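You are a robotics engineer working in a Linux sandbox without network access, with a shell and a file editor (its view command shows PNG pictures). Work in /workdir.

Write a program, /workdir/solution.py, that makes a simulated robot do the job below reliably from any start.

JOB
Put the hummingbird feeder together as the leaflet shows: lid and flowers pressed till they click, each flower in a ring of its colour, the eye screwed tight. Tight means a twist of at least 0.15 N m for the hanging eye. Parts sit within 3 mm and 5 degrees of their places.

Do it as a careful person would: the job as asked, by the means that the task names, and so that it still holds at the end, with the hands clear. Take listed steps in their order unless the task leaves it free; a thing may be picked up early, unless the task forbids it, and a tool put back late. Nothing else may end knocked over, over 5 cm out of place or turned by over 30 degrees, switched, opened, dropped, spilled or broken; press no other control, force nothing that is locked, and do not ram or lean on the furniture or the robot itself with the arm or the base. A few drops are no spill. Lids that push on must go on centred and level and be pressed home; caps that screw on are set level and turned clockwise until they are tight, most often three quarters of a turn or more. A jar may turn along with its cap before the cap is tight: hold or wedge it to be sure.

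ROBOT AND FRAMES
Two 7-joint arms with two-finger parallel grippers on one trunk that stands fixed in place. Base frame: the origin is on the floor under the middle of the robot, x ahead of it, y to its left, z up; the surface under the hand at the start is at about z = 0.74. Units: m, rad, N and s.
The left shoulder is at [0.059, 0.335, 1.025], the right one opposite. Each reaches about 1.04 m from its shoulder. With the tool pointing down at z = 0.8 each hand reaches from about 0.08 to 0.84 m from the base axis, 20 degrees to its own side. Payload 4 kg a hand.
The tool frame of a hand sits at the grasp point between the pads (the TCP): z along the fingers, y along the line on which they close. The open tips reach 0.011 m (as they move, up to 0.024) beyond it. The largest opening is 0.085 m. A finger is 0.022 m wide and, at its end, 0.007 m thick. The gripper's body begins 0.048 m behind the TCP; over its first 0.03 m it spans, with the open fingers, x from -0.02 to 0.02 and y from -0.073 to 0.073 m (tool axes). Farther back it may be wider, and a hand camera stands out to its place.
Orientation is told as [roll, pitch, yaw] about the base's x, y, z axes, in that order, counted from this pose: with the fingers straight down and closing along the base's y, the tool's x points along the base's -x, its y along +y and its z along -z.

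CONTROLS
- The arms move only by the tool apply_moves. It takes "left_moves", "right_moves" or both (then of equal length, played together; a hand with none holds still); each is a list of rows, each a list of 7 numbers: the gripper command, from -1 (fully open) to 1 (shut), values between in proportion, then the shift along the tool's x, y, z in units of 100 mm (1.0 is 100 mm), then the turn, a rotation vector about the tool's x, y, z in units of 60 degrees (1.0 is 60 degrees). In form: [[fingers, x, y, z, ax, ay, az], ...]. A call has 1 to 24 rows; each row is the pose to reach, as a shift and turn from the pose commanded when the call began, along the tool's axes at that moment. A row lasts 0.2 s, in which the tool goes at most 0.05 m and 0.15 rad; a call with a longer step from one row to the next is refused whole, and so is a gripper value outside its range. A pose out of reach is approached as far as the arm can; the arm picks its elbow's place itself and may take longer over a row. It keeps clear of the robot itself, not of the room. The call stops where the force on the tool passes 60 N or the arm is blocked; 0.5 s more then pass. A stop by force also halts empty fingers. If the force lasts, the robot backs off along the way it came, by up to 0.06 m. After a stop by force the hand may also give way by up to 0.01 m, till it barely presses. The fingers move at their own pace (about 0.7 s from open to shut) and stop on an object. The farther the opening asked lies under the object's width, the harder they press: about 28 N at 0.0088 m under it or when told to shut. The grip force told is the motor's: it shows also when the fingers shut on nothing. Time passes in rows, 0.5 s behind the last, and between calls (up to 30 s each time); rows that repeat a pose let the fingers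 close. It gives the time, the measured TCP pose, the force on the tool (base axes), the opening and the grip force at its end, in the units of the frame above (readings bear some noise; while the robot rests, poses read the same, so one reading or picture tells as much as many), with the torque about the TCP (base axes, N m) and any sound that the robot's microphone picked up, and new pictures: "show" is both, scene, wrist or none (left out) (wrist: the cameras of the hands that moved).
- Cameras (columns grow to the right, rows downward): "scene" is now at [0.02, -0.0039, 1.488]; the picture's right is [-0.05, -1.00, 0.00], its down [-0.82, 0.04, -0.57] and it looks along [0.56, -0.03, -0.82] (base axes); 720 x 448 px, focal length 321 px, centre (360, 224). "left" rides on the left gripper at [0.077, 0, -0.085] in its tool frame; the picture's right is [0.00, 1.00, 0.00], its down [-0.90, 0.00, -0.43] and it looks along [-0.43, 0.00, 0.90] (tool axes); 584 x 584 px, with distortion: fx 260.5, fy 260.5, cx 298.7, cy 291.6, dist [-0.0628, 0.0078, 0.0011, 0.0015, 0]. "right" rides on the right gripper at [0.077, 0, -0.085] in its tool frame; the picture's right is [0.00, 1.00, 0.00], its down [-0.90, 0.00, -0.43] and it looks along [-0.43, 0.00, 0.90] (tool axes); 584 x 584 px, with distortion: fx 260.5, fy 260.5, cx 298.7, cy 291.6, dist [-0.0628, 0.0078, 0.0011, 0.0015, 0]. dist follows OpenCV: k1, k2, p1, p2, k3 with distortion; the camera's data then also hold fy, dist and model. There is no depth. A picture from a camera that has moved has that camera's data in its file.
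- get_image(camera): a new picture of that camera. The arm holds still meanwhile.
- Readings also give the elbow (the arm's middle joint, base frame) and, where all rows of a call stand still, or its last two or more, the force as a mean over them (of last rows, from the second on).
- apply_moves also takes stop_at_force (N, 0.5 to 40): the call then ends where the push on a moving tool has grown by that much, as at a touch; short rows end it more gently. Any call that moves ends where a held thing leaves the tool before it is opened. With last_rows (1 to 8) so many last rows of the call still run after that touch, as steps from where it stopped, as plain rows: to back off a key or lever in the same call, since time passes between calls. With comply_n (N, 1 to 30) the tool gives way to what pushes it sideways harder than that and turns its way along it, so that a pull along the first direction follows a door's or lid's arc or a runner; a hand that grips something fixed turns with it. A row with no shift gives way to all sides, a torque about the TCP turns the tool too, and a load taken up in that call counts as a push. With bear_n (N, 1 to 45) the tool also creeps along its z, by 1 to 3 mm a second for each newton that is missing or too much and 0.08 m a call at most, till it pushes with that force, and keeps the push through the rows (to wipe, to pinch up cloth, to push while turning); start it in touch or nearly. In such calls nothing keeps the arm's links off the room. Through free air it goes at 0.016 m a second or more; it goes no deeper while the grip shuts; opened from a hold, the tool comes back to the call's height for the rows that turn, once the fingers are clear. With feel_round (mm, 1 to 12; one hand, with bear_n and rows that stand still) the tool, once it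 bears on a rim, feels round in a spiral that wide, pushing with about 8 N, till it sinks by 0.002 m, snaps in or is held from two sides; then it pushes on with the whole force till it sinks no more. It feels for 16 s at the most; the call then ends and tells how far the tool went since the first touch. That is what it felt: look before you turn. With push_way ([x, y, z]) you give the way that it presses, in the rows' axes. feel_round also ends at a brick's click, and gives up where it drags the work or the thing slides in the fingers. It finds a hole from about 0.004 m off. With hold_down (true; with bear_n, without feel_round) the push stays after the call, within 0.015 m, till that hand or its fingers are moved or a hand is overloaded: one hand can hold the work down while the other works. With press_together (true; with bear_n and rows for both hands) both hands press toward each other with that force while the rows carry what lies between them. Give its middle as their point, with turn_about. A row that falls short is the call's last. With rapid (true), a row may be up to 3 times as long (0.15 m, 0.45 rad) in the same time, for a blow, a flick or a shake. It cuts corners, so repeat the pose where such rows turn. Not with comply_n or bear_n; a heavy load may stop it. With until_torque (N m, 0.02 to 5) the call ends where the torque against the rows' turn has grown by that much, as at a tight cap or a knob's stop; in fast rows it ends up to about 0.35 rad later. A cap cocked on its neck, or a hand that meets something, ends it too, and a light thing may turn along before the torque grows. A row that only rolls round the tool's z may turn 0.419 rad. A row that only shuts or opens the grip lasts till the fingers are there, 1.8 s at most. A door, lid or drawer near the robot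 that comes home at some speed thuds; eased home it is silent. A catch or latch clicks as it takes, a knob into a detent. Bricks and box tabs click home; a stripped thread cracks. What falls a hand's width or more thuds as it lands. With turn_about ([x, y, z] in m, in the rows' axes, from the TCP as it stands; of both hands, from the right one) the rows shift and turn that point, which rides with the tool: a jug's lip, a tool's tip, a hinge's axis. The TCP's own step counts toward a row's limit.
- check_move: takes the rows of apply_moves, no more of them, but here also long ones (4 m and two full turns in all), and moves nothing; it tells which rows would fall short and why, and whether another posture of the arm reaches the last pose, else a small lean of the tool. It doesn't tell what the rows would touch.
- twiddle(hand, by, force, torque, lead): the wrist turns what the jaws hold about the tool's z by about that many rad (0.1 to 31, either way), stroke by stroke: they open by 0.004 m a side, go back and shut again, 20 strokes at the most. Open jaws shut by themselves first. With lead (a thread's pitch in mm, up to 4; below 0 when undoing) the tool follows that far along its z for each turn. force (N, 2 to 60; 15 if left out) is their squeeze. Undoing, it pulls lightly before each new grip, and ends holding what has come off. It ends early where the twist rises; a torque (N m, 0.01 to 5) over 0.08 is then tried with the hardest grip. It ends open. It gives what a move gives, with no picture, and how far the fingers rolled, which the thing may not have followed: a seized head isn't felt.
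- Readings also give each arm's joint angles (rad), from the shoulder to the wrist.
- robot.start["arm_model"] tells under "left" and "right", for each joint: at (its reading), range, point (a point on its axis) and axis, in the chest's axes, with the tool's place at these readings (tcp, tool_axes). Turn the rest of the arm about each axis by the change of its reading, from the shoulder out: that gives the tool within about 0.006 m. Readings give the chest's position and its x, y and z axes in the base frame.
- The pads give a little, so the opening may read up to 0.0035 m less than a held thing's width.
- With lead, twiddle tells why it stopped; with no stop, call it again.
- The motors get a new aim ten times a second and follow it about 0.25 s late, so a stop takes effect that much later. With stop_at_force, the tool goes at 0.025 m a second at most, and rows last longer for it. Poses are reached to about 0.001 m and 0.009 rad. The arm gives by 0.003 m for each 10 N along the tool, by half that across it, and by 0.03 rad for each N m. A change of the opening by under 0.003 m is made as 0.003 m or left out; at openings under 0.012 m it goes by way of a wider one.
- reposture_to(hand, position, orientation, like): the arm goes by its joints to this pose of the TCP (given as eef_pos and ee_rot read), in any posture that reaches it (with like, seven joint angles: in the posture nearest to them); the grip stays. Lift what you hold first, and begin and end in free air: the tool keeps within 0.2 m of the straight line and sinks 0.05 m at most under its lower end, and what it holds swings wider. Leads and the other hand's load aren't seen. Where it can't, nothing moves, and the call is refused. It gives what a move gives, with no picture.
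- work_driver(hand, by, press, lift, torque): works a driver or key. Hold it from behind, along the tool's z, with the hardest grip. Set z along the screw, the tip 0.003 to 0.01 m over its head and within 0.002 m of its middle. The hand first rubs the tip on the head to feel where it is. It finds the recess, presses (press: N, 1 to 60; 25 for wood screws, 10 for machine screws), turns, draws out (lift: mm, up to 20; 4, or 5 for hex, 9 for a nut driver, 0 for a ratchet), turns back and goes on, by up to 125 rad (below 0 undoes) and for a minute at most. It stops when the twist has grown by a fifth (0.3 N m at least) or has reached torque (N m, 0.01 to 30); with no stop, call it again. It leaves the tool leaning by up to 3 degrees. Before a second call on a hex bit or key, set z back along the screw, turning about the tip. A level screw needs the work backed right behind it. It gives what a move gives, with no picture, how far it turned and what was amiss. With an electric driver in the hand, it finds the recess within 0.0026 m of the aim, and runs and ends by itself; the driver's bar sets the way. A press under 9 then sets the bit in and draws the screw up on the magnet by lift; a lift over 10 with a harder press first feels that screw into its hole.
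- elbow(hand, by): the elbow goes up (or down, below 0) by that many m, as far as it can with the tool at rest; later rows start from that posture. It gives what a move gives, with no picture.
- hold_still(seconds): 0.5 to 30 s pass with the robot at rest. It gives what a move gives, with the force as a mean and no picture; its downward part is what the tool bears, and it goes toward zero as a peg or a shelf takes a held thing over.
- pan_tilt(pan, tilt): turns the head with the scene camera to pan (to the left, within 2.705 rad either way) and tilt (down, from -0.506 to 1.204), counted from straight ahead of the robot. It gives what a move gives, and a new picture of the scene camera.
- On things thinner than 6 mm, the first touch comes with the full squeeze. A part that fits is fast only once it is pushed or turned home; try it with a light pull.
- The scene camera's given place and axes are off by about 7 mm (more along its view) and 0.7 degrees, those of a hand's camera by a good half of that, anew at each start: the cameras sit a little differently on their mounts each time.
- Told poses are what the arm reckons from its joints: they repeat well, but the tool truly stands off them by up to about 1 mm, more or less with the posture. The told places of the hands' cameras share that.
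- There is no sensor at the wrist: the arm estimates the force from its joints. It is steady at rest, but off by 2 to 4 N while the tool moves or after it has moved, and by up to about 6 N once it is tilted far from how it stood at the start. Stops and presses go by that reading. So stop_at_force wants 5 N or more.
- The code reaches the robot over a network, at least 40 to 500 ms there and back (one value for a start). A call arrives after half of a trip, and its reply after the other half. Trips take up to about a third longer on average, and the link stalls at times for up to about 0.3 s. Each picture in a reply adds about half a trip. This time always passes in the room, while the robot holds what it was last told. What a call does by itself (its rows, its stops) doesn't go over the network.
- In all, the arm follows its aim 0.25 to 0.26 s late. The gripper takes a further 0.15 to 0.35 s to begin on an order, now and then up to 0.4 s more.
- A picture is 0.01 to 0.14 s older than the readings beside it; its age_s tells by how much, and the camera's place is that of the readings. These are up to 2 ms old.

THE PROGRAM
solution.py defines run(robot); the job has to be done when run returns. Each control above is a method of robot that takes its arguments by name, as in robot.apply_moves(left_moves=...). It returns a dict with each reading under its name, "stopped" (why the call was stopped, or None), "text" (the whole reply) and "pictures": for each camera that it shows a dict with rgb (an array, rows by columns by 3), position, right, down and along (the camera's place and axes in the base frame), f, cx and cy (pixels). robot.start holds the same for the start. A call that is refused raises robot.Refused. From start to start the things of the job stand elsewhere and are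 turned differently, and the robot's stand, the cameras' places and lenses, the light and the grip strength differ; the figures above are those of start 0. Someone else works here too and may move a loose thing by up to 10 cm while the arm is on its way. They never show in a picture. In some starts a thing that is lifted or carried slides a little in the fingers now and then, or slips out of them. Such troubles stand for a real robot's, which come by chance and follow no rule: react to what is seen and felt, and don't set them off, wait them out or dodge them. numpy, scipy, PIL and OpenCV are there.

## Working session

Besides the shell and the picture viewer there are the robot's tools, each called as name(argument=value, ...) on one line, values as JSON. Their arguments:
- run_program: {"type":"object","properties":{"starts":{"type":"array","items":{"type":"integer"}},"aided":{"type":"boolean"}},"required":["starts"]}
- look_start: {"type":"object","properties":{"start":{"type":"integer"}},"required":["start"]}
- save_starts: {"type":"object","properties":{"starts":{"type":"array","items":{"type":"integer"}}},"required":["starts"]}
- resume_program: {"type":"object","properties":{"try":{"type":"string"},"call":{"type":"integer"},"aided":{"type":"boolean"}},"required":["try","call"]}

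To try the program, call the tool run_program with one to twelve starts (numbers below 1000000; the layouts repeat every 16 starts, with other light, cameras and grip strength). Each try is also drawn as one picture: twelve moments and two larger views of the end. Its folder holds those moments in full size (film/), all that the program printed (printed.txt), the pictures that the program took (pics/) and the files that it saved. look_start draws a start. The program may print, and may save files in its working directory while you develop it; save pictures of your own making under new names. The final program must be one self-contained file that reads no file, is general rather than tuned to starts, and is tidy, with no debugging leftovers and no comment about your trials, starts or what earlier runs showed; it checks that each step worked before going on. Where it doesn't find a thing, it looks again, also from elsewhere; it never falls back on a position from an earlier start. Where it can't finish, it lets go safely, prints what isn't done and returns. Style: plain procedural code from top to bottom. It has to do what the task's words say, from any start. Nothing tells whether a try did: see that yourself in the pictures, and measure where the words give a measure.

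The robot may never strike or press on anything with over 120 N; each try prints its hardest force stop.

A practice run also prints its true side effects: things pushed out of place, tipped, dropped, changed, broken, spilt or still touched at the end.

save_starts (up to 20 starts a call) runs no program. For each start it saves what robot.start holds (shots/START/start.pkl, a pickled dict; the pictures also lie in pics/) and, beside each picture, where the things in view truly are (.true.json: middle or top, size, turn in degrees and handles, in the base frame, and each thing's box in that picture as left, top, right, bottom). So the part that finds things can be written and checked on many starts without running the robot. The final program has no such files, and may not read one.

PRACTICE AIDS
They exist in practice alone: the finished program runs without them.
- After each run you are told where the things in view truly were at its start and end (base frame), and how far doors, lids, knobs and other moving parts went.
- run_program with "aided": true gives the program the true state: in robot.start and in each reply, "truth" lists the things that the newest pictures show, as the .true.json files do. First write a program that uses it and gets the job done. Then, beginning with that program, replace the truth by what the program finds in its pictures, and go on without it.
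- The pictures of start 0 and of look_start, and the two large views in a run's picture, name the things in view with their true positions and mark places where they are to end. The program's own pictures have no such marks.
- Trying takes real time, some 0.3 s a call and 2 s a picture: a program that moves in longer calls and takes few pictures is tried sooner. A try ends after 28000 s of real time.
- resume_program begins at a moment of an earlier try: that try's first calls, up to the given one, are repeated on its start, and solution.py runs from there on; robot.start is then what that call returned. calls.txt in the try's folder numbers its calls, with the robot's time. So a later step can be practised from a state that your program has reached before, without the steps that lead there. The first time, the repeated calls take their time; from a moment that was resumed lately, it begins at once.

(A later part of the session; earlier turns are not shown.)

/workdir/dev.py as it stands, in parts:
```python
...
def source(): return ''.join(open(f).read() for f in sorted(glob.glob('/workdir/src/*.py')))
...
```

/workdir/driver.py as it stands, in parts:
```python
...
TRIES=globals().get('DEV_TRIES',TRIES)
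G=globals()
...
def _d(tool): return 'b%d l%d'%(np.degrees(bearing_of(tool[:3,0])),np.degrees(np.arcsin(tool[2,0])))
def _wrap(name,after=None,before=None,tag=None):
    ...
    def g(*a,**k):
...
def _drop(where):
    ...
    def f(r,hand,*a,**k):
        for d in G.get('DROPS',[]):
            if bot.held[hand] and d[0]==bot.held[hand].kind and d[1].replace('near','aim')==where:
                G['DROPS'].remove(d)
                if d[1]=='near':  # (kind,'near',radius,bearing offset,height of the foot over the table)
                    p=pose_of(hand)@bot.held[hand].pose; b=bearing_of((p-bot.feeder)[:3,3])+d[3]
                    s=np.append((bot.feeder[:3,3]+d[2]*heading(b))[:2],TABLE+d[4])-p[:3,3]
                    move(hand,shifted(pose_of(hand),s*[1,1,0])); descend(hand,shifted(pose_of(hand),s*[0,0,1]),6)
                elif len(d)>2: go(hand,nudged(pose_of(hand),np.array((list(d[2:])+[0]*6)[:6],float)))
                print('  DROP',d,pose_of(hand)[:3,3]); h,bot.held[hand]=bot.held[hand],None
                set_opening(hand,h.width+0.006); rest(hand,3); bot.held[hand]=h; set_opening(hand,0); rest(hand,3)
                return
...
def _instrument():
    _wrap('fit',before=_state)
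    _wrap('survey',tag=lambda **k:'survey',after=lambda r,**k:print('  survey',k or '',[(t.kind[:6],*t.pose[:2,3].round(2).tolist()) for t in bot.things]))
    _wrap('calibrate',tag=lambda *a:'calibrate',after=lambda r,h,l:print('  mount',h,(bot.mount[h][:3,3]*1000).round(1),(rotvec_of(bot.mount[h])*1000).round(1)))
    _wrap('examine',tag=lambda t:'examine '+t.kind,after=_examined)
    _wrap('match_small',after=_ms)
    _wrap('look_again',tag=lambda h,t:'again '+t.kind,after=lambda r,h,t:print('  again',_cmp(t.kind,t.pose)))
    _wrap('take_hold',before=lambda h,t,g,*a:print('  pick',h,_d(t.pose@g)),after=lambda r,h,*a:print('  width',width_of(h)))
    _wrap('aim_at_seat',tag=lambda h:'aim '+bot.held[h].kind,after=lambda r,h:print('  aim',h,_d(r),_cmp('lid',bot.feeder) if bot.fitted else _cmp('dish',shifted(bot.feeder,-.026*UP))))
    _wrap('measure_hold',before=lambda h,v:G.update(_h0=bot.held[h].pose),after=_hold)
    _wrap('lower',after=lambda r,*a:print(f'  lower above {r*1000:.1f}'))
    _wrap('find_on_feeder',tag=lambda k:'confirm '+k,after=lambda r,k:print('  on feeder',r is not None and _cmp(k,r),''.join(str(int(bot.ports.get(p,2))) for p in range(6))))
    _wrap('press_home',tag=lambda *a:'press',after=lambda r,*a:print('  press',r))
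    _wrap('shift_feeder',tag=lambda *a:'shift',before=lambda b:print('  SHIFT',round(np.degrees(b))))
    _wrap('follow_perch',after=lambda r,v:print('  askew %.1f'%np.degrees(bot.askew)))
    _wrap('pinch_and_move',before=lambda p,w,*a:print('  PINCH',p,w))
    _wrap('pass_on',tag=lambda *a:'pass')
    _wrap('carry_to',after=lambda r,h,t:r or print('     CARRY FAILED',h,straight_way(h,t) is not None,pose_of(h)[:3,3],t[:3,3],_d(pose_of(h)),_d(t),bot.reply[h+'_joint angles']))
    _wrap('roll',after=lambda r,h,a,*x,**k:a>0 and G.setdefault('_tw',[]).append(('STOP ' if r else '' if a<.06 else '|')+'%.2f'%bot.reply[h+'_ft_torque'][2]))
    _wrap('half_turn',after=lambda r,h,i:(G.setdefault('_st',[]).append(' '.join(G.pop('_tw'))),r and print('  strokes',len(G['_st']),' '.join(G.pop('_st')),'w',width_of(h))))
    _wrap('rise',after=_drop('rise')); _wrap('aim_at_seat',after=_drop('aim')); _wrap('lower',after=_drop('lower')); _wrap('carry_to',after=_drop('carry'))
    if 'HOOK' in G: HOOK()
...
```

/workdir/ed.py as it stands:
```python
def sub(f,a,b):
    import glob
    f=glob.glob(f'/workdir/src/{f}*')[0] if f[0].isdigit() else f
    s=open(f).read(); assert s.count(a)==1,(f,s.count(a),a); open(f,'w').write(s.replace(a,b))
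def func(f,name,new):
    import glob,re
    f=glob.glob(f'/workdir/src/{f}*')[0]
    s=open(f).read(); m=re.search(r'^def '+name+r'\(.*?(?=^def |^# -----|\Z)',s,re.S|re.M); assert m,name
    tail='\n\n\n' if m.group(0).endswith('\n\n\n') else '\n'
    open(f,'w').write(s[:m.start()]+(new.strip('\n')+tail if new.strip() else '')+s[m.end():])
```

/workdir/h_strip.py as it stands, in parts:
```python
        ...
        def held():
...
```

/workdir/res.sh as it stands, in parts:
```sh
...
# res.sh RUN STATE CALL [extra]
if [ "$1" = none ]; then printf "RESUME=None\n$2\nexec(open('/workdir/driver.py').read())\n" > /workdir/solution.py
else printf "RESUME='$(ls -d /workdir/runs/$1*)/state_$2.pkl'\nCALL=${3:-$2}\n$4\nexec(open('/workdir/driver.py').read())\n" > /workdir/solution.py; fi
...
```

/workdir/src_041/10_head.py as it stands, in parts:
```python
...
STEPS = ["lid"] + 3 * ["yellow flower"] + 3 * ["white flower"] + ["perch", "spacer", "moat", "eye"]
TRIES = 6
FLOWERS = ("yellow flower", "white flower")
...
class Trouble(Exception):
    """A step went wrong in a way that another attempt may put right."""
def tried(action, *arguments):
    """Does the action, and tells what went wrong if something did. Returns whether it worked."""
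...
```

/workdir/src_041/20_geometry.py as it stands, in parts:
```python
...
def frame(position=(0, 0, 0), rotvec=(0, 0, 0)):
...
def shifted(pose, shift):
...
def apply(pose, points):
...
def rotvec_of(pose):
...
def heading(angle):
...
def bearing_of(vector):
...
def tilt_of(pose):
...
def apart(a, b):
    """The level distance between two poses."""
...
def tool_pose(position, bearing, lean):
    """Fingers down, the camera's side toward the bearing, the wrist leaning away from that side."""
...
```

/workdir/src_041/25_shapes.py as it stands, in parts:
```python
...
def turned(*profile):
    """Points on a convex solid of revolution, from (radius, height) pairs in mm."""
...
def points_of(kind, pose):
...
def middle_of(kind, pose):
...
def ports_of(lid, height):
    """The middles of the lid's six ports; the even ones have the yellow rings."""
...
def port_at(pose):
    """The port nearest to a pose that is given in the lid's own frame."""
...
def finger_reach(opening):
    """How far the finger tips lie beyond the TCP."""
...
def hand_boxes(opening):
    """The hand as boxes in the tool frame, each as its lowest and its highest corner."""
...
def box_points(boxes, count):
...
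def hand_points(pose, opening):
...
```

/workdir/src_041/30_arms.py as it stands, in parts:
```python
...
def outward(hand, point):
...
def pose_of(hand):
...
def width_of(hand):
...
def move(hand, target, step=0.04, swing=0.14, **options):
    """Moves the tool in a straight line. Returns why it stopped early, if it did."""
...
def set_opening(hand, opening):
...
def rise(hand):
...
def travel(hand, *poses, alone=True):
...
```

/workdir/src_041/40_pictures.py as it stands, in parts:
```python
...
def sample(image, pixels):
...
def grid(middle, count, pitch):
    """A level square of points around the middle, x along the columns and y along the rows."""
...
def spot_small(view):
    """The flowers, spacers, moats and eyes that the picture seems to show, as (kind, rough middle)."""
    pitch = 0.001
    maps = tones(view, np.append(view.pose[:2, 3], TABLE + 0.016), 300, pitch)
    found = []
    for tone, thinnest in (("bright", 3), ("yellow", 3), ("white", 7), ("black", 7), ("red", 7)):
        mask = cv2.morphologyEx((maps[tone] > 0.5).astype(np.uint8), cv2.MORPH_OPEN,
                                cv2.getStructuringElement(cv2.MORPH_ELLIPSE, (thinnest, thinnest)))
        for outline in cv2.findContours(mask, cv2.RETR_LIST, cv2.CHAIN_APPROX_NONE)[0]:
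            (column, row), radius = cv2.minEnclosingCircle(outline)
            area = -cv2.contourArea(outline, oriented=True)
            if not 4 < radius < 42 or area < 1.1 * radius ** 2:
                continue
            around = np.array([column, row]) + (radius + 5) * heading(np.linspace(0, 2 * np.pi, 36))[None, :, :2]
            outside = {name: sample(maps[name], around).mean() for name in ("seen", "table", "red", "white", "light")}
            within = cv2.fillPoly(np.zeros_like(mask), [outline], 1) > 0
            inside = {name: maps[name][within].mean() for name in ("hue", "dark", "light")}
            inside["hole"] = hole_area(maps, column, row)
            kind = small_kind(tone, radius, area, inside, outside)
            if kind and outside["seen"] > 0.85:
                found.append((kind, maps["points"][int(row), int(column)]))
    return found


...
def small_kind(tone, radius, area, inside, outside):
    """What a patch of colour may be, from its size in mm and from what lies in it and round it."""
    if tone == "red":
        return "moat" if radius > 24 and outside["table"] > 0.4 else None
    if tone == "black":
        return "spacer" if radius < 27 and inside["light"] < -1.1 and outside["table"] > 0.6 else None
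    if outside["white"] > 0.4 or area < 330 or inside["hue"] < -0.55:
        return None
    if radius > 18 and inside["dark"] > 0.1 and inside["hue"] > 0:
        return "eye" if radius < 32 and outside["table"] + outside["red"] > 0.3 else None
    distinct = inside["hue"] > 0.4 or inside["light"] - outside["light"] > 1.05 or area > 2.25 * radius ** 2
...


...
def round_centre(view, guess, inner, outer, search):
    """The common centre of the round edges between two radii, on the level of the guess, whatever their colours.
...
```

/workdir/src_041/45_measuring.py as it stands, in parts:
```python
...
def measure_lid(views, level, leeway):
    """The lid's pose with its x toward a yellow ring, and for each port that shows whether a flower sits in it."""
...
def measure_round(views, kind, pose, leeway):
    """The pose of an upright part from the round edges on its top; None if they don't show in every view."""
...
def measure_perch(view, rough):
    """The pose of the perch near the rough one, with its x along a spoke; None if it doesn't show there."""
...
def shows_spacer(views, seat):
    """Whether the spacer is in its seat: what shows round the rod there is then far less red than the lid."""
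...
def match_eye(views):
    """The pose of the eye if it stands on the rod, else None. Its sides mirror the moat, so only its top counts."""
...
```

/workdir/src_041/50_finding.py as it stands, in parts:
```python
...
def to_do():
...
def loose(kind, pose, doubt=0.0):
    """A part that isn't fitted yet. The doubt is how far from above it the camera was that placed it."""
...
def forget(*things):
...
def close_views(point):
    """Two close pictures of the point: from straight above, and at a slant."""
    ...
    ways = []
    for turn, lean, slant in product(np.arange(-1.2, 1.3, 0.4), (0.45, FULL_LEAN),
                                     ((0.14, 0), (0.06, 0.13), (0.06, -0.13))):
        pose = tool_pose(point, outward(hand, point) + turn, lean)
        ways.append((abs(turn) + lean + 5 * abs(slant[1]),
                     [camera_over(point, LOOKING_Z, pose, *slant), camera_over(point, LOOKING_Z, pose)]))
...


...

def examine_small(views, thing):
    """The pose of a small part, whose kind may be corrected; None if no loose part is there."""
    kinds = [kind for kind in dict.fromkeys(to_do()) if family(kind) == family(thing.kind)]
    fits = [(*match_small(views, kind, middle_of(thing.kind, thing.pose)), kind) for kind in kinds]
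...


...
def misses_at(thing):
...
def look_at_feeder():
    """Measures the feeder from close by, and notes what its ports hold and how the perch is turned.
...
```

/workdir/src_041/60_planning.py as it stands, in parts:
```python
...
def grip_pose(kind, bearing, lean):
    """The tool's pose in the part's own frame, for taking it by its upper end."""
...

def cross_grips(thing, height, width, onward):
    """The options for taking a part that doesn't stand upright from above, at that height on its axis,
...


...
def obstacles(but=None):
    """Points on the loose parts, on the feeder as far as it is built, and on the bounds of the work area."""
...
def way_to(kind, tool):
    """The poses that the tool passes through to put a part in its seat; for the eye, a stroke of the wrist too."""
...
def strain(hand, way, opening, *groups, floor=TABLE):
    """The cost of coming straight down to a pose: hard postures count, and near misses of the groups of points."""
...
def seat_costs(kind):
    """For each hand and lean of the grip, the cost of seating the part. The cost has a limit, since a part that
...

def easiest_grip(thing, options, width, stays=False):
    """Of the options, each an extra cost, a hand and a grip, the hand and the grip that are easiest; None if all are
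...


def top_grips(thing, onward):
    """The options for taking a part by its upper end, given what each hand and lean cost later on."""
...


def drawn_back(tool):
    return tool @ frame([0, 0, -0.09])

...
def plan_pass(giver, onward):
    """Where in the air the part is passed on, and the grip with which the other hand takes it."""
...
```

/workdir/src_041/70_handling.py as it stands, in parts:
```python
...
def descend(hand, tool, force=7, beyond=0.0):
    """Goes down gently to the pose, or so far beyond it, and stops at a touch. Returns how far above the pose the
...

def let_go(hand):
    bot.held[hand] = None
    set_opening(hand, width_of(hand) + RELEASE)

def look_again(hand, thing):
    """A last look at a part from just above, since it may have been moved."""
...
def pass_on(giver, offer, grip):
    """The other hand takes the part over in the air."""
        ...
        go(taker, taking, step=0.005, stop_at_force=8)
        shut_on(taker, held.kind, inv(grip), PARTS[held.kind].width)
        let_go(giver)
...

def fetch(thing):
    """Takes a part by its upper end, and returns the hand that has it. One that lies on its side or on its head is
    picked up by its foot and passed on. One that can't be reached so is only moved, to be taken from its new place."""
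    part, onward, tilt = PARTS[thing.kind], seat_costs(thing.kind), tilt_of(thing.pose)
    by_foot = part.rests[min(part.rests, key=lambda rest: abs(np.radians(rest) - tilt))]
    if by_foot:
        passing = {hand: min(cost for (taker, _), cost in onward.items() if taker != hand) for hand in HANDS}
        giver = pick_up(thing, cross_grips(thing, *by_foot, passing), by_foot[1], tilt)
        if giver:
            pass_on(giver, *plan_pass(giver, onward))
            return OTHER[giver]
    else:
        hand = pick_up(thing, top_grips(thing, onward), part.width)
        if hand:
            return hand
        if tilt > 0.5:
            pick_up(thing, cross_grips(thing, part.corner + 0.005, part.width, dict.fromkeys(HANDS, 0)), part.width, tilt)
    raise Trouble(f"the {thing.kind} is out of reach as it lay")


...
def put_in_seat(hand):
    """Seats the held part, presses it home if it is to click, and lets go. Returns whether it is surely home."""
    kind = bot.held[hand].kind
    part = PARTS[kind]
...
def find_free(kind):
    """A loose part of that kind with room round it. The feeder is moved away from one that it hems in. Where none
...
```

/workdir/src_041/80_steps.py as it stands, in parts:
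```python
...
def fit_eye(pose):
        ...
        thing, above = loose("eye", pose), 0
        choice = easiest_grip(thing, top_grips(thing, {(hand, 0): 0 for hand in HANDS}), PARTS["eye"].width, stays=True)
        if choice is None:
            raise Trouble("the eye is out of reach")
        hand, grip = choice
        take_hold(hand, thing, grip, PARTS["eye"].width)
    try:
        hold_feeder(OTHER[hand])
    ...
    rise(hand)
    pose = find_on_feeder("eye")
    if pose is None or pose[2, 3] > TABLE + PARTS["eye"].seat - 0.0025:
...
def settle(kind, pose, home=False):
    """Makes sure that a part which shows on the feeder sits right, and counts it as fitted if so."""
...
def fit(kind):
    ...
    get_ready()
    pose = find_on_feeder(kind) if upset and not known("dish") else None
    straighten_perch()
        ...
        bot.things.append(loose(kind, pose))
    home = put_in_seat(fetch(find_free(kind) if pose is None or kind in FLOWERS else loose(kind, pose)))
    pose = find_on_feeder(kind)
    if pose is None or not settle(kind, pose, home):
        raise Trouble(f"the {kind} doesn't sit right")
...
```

```bash
cd /workdir && python3 - <<'E'
from ed import *
# planning
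func('60','cross_grips','''
def grip_option(cost, hand, pose, width, tilt=0.0, rough=False):
    """A way to take a part: the tool's pose in the part's own frame, the width between the fingers and the tilt at
    which the part can be set down again. A rough grip is only good for that."""
    return SimpleNamespace(cost=cost, hand=hand, pose=pose, width=width, tilt=tilt, rough=rough)


def top_grips(thing, onward):
    """The options for taking a part by its upper end, given what each hand and lean cost later on."""
    grips = [(cost, hand, grip_pose(thing.kind, bearing, lean))
             for (hand, lean), cost in onward.items() for bearing in PARTS[thing.kind].bearings]
    return [grip_option(cost + 10 * abs((thing.pose @ grip)[2, 1]), hand, grip, PARTS[thing.kind].width)
            for cost, hand, grip in grips]


def grip_across(thing, tool, point, width):
    """A grip, turned like the tool, with the ends of the pads round the point but clear of what the part lies on."""
    tool = shifted(tool, point - apply(tool, (finger_reach(width) - 0.007) * UP))
    short = points_of(thing.kind, thing.pose)[:, 2].min() + 0.0025 - hand_points(tool, width + GAPE)[:, 2].min()
    return inv(thing.pose) @ shifted(tool, max(short, 0) * UP)


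def foot_grips(thing, height, width, onward):
    """The options for taking a part that doesn't stand upright from above, at that height on its axis, given what
    each hand and lean cost once it is passed on."""
    point, axis, options = apply(thing.pose, height * UP), thing.pose[:3, 2], []
    for bearing, lean, roll, hand in product(ALL_ROUND if axis[2] < -0.9 else [bearing_of(-axis), bearing_of(axis)],
                                             (0, 0.3, -0.3), (0, 0.25, -0.25), HANDS):
        tool = frame(rotvec=roll * heading(bearing)) @ tool_pose(np.zeros(3), bearing, lean)
        cost = (3 * abs(lean) + 8 * abs(roll) + 40 * (tool[:2, 0] @ axis[:2] > 0.4)
                + min(cost for (taker, _), cost in onward.items() if taker != hand))
        options.append(grip_option(cost, hand, grip_across(thing, tool, point, width), width, tilt_of(thing.pose)))
    return options


def rough_grips(thing, extra):
    """The options for taking a part anyhow across its middle, best along its axis or square to it."""
    points, middle, options = points_of(thing.kind, thing.pose), middle_of(thing.kind, thing.pose), []
    for turn, lean, hand in product(ALL_ROUND, (0, 0.35, FULL_LEAN), HANDS):
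        tool = tool_pose(np.zeros(3), bearing_of(thing.pose[:3, 2]) + turn, lean)
        across = (points - middle) @ tool[:3, 1]
        grip = grip_across(thing, tool, middle + (across.max() + across.min()) / 2 * tool[:3, 1], np.ptp(across))
        cost = extra + 3 * lean + 100 * np.ptp(across) + 6 * abs(np.sin(2 * turn) * np.sin(tilt_of(thing.pose)))
        options.append(grip_option(cost, hand, grip, np.ptp(across), tilt_of(thing.pose), rough=True))
    return options
''')
s=open('src/60_planning.py').read()
i=s.rindex('def top_grips'); j=s.index('def drawn_back'); open('src/60_planning.py','w').write(s[:i]+s[j:])
func('60','easiest_grip','''
def easiest_grip(thing, options, stays=False):
    """The easiest of the options for taking a part. One that stays is in its seat, and is only taken to be turned."""
    around, itself, least, best = obstacles(but=thing), points_of(thing.kind, thing.pose), np.inf, None
    for option in sorted(options, key=lambda option: option.cost):
        if option.cost < least:
            cost = option.cost + strain(option.hand, way_to(thing.kind if stays else None, thing.pose @ option.pose),
                                        option.width + GAPE, around, itself, floor=itself[:, 2].min())
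            least, best = (cost, option) if cost < least else (least, best)
    if best is None:
        raise Trouble(f"the {thing.kind} is out of reach")
    return best
''')
# handling
func('70','shut_on','''
def shut_on(hand, kind, grip):
    """Shuts the fingers on a part, and checks that they have it."""
    set_opening(hand, 0)
    if not (0.4 * grip.width if grip.rough else grip.width - 0.005) < width_of(hand) < grip.width + 0.003:
        set_opening(hand, grip.width + GAPE)
        raise Trouble(f"the {hand} hand didn't get the {kind}")
    bot.held[hand] = SimpleNamespace(kind=kind, pose=inv(grip.pose), width=width_of(hand), tilt=grip.tilt)
''')
func('70','take_hold','''
def take_hold(thing, grip):
    hand, opening = grip.hand, grip.width + GAPE
    bot.missed.append(thing.pose)
    travel(hand, *way_to(None, thing.pose @ grip.pose))
    set_opening(hand, opening)
    go(hand, shifted(thing.pose @ grip.pose, 0.06 * UP))
    if not grip.rough:
        look_again(hand, thing)
    tool = thing.pose @ grip.pose
    go(hand, shifted(tool, 0.04 * UP), tolerance=0.0006)
    above = descend(hand, tool)
    if above > 0.003:
        bot.bounds.append(apply(pose_of(hand), box_points(hand_boxes(opening)[[0, 3]], 2).reshape(-1, 3)))
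        raise Trouble(f"the {hand} hand met something beside the {thing.kind}")
    grip.pose = inv(thing.pose) @ shifted(tool, above * UP)
    shut_on(hand, thing.kind, grip)
    bot.missed.pop()
    forget(thing)
''')
sub('70',"shut_on(taker, held.kind, inv(grip), PARTS[held.kind].width)","shut_on(taker, held.kind, grip_option(0, taker, grip, PARTS[held.kind].width))")
func('70','pick_up','')
func('70','fetch','''
def fetch(thing):
    """Takes a part by its upper end, and returns the hand that has it. One that lies on its side or on its head is
    picked up by its foot and passed on. One that lies awkwardly is only moved, to be taken from its new place."""
    part, onward = PARTS[thing.kind], seat_costs(thing.kind)
    by_foot = part.rests[min(part.rests, key=lambda rest: abs(np.radians(rest) - tilt_of(thing.pose)))]
    options = foot_grips(thing, *by_foot, onward) if by_foot else top_grips(thing, onward)
    if thing.kind not in LARGE:
        options += rough_grips(thing, min(onward.values()) + 15 - 8 * misses_at(thing) - 25 * lies_on_feeder(thing))
    grip = easiest_grip(thing, options)
    take_hold(thing, grip)
    go(grip.hand, shifted(pose_of(grip.hand), 0.03 * UP), step=0.01)
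    rise(grip.hand)
    if grip.rough:
        raise Trouble(f"the {thing.kind} lay awkwardly")
    if by_foot:
        pass_on(grip.hand, *plan_pass(grip.hand, onward))
    return OTHER[grip.hand] if by_foot else grip.hand
''')
sub('80','''        choice = easiest_grip(thing, top_grips(thing, {(hand, 0): 0 for hand in HANDS}), PARTS["eye"].width, stays=True)
        if choice is None:
            raise Trouble("the eye is out of reach")
        hand, grip = choice
        take_hold(hand, thing, grip, PARTS["eye"].width)
''','''        grip = easiest_grip(thing, top_grips(thing, {(hand, 0): 0 for hand in HANDS}), stays=True)
        hand = grip.hand
        take_hold(thing, grip)
''')
# right port
sub('70','''    """Seats the held part, presses it home if it is to click, and lets go. Returns whether it is surely home."""''',
'''    """Seats the held part, presses it home if it is to click, and lets go.
    Returns where it was left, and whether it is surely home."""''')
sub('70','''            let_go(hand)
            rise(hand)
            return "snap" in bot.sounds if part.click else above < 0.0025''','''            seat = tool @ bot.held[hand].pose
            let_go(hand)
            rise(hand)
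            return seat, "snap" in bot.sounds if part.click else above < 0.0025''')
sub('80','''    home = put_in_seat(fetch(find_free(kind) if pose is None or kind in FLOWERS else loose(kind, pose)))
    pose = find_on_feeder(kind)
    if pose is None or not settle(kind, pose, home):''','''    seat, home = put_in_seat(fetch(find_free(kind) if pose is None or kind in FLOWERS else loose(kind, pose)))
    pose = find_on_feeder(kind, seat)
    if pose is None or not settle(kind, pose, home and apart(pose, seat) < 0.015):''')
sub('80','pose = find_on_feeder(kind) if upset','pose = find_on_feeder(kind, bot.last_place) if upset')
sub('80','pose = find_on_feeder("eye")','pose = find_on_feeder("eye", bot.feeder)')
func('50','find_on_feeder','''
def find_on_feeder(kind, near):
    """The pose of a part of that kind that shows in or near its seat but isn't counted as fitted; else None.
    Of several flowers, it is the nearest to the given pose."""
    views = look_at_feeder()
    seat = frame(np.append(bot.feeder[:2, 3], TABLE + PARTS[kind].seat))
    if kind in FLOWERS:
        counted = [port_at(pose) for fitted, pose in bot.fitted if fitted == kind]
        ports = [port for port, full in bot.ports.items() if full and FLOWERS[port % 2] == kind and port not in counted]
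        poses = map(frame, ports_of(seat @ frame(rotvec=rotvec_of(bot.feeder)), 0)[ports])
        return min(poses, key=lambda pose: apart(pose, near), default=None)
    if kind == "lid":
        return bot.feeder if measure_lid(views, seat[2, 3], ANY_POSE)[0][2, 3] > seat[2, 3] - 0.01 else None
    if kind == "spacer":
        return seat if shows_spacer(views, seat) else None
    if kind == "eye":
        return match_eye(views)
    pose = measure_perch(views[0], seat) if kind == "perch" else measure_round(views, kind, seat, ANY_SHIFT)
    if pose is not None and apart(pose, seat) < 0.005 and pose[2, 3] > seat[2, 3] - 0.008:
        return pose
    if kind == "moat":
        note_stray_moat(views[0])
    return None
''')
sub('50','def find_on_feeder(kind, near):','''def note_stray_moat(view):
    """Looks for the moat on top of the feeder. Its red doesn't stand out there, so only its round edges tell."""
    height, inner, outer = PARTS["moat"].mark
    guesses = grid(np.append(bot.feeder[:2, 3], LID_TOP + 0.01 + height), 3, 0.03).reshape(-1, 3)
    centre, clarity = max((round_centre(view, guess, inner, outer, 0.015) for guess in guesses), key=lambda fit: fit[1])
    if clarity > 0.5:
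        bot.things.append(loose("moat", frame(centre - height * UP)))


def find_on_feeder(kind, near):''')
sub('50','''def examine_small(views, thing):
    """The pose of a small part, whose kind may be corrected; None if no loose part is there."""
''','''def lies_on_feeder(thing):
    return apart(thing.pose, bot.feeder) < 0.11 and points_of(thing.kind, thing.pose)[:, 2].min() > LID_TOP - 0.012


def examine_small(views, thing):
    """The pose of a small part, whose kind may be corrected; None if no loose part is there."""
    if thing.kind == "moat" and lies_on_feeder(thing):
        return measure_round(views, "moat", thing.pose, ANY_SHIFT)
''')
sub('50','''    for turn, lean, slant in product(np.arange(-1.2, 1.3, 0.4), (0.45, FULL_LEAN),
                                     ((0.14, 0), (0.06, 0.13), (0.06, -0.13))):
        pose = tool_pose(point, outward(hand, point) + turn, lean)
        ways.append((abs(turn) + lean + 5 * abs(slant[1]),''','''    for turn, lean, slant in product(np.arange(-2, 2.1, 0.4), (0, 0.45, FULL_LEAN),
                                     ((0.14, 0), (0.06, 0.13), (0.06, -0.13))):
        pose = tool_pose(point, outward(hand, point) + turn, lean)
        ways.append((abs(turn) + abs(lean - 0.45) + 3 * (lean == 0) + 5 * abs(slant[1]),''')
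sub('40','''inside["light"] < -1.1 and outside["table"] > 0.6 else None''','''inside["light"] < -1.1 and outside["black"] < 0.3 else None''')
sub('40','''            outside = {name: sample(maps[name], around).mean() for name in ("seen", "table", "red", "white", "light")}''',
'''            outside = {name: sample(maps[name], around).mean() for name in maps if name != "points"}''')
sub('40','''        return "spacer" if radius < 27 and inside["light"] < -1.1 and outside["black"] < 0.3 else None''',
'''        among_parts = outside["red"] > 0.2 and outside["table"] + outside["red"] + outside["bright"] > 0.6 and area > 200
        return "spacer" if radius < 27 and inside["light"] < -1.1 and (outside["table"] > 0.6 or among_parts) else None''')
sub('10','TRIES = 6','TRIES = 8')
sub('driver.py',"""_wrap('take_hold',before=lambda h,t,g,*a:print('  pick',h,_d(t.pose@g)),after=lambda r,h,*a:print('  width',width_of(h)))""",
"""_wrap('take_hold',before=lambda t,g:print('  pick',g.hand,_d(t.pose@g.pose),'ROUGH'*g.rough,'%.3f'%g.width),after=lambda r,t,g:print('  width',width_of(g.hand)))""")
sub('driver.py',"tag=lambda k:'confirm '+k,after=lambda r,k:","tag=lambda k,n:'confirm '+k,after=lambda r,k,n:")
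E
cat > stress.py <<'E'
# one kind is dropped again and again; each drop gets a fresh allowance of tries
def SETUP(rng):
    G['rng']=rng
    kind=G.get('KIND') or str(rng.choice(G.get('KINDS',['yellow flower','white flower','spacer','moat','eye','perch','lid'])))
    G['DROPS']=[(kind,'over',float(rng.uniform(*G.get('RADII',(0.02,0.13)))),float(rng.uniform(-1.5,1.5))) for _ in range(G.get('NDROP',4))]
    print('planned',G['DROPS'])
def MAIN():
    mish=0; seen=None
    while to_do():
        key=(len(bot.fitted),len(G['DROPS']))
        if key!=seen: seen,mish=key,0
        if mish>=TRIES: break
        if not G['DROPS'] and G.get('STOP_AFTER',True) and G['_kind'] not in to_do(): break
        kind=to_do()[0]
        if not any(bot.held.values()) and tried(fit,kind): print(f'The {kind} is in place.')
        else: mish+=1; tried(recover)
    tried(withdraw)
    print('stress', 'FAILED, Not done' if mish>=TRIES else 'complete', G['_kind'], 'drops left',len(G['DROPS']))
def HOOK():
    G['assemble']=MAIN; G['_kind']=G['DROPS'][0][0]
E
python3 - <<'E'
from ed import *
sub('driver.py',"d[1].replace('near','aim')==where","d[1].replace('near','aim').replace('over','aim')==where")
sub('driver.py',"""                elif len(d)>2:""","""                elif d[1]=='over':  # from the carrying height, at that radius
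                    p=pose_of(hand)@bot.held[hand].pose; b=bearing_of((p-bot.feeder)[:3,3])+d[3]
                    move(hand,shifted(pose_of(hand),(bot.feeder[:3,3]+d[2]*heading(b)-p[:3,3])*[1,1,0]))
                elif len(d)>2:""")
E
python3 -c "
from dev import *
exec(source())
print([ (i,len(l)) for i,l in enumerate(source().split('\n')) if len(l)>120])"
./res.sh none "DEV_TRIES=5;KINDS=['yellow flower','white flower','spacer','spacer','moat','moat','eye','eye'];exec(open('/workdir/stress.py').read())"
```

```text
[(628, 121)]
RESUME=None
DEV_TRIES=5;KINDS=['yellow flower','white flower','spacer','spacer','moat','moat','eye','eye'];exec(open('/workdir/stress.py').read())
exec(open('/workdir/driver.py').read())
```

```bash
cd /workdir && python3 - <<'E'
from ed import *
sub('40','''        among_parts = outside["red"] > 0.2 and outside["table"] + outside["red"] + outside["bright"] > 0.6 and area > 200
        return "spacer" if radius < 27 and inside["light"] < -1.1 and (outside["table"] > 0.6 or among_parts) else None''',
'''        on_lid = area > 200 and outside["red"] > 0.2 and outside["table"] + outside["red"] + outside["bright"] > 0.6
        return "spacer" if radius < 27 and inside["light"] < -1.1 and (outside["table"] > 0.6 or on_lid) else None''')
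E
```

```text
(no output)
```

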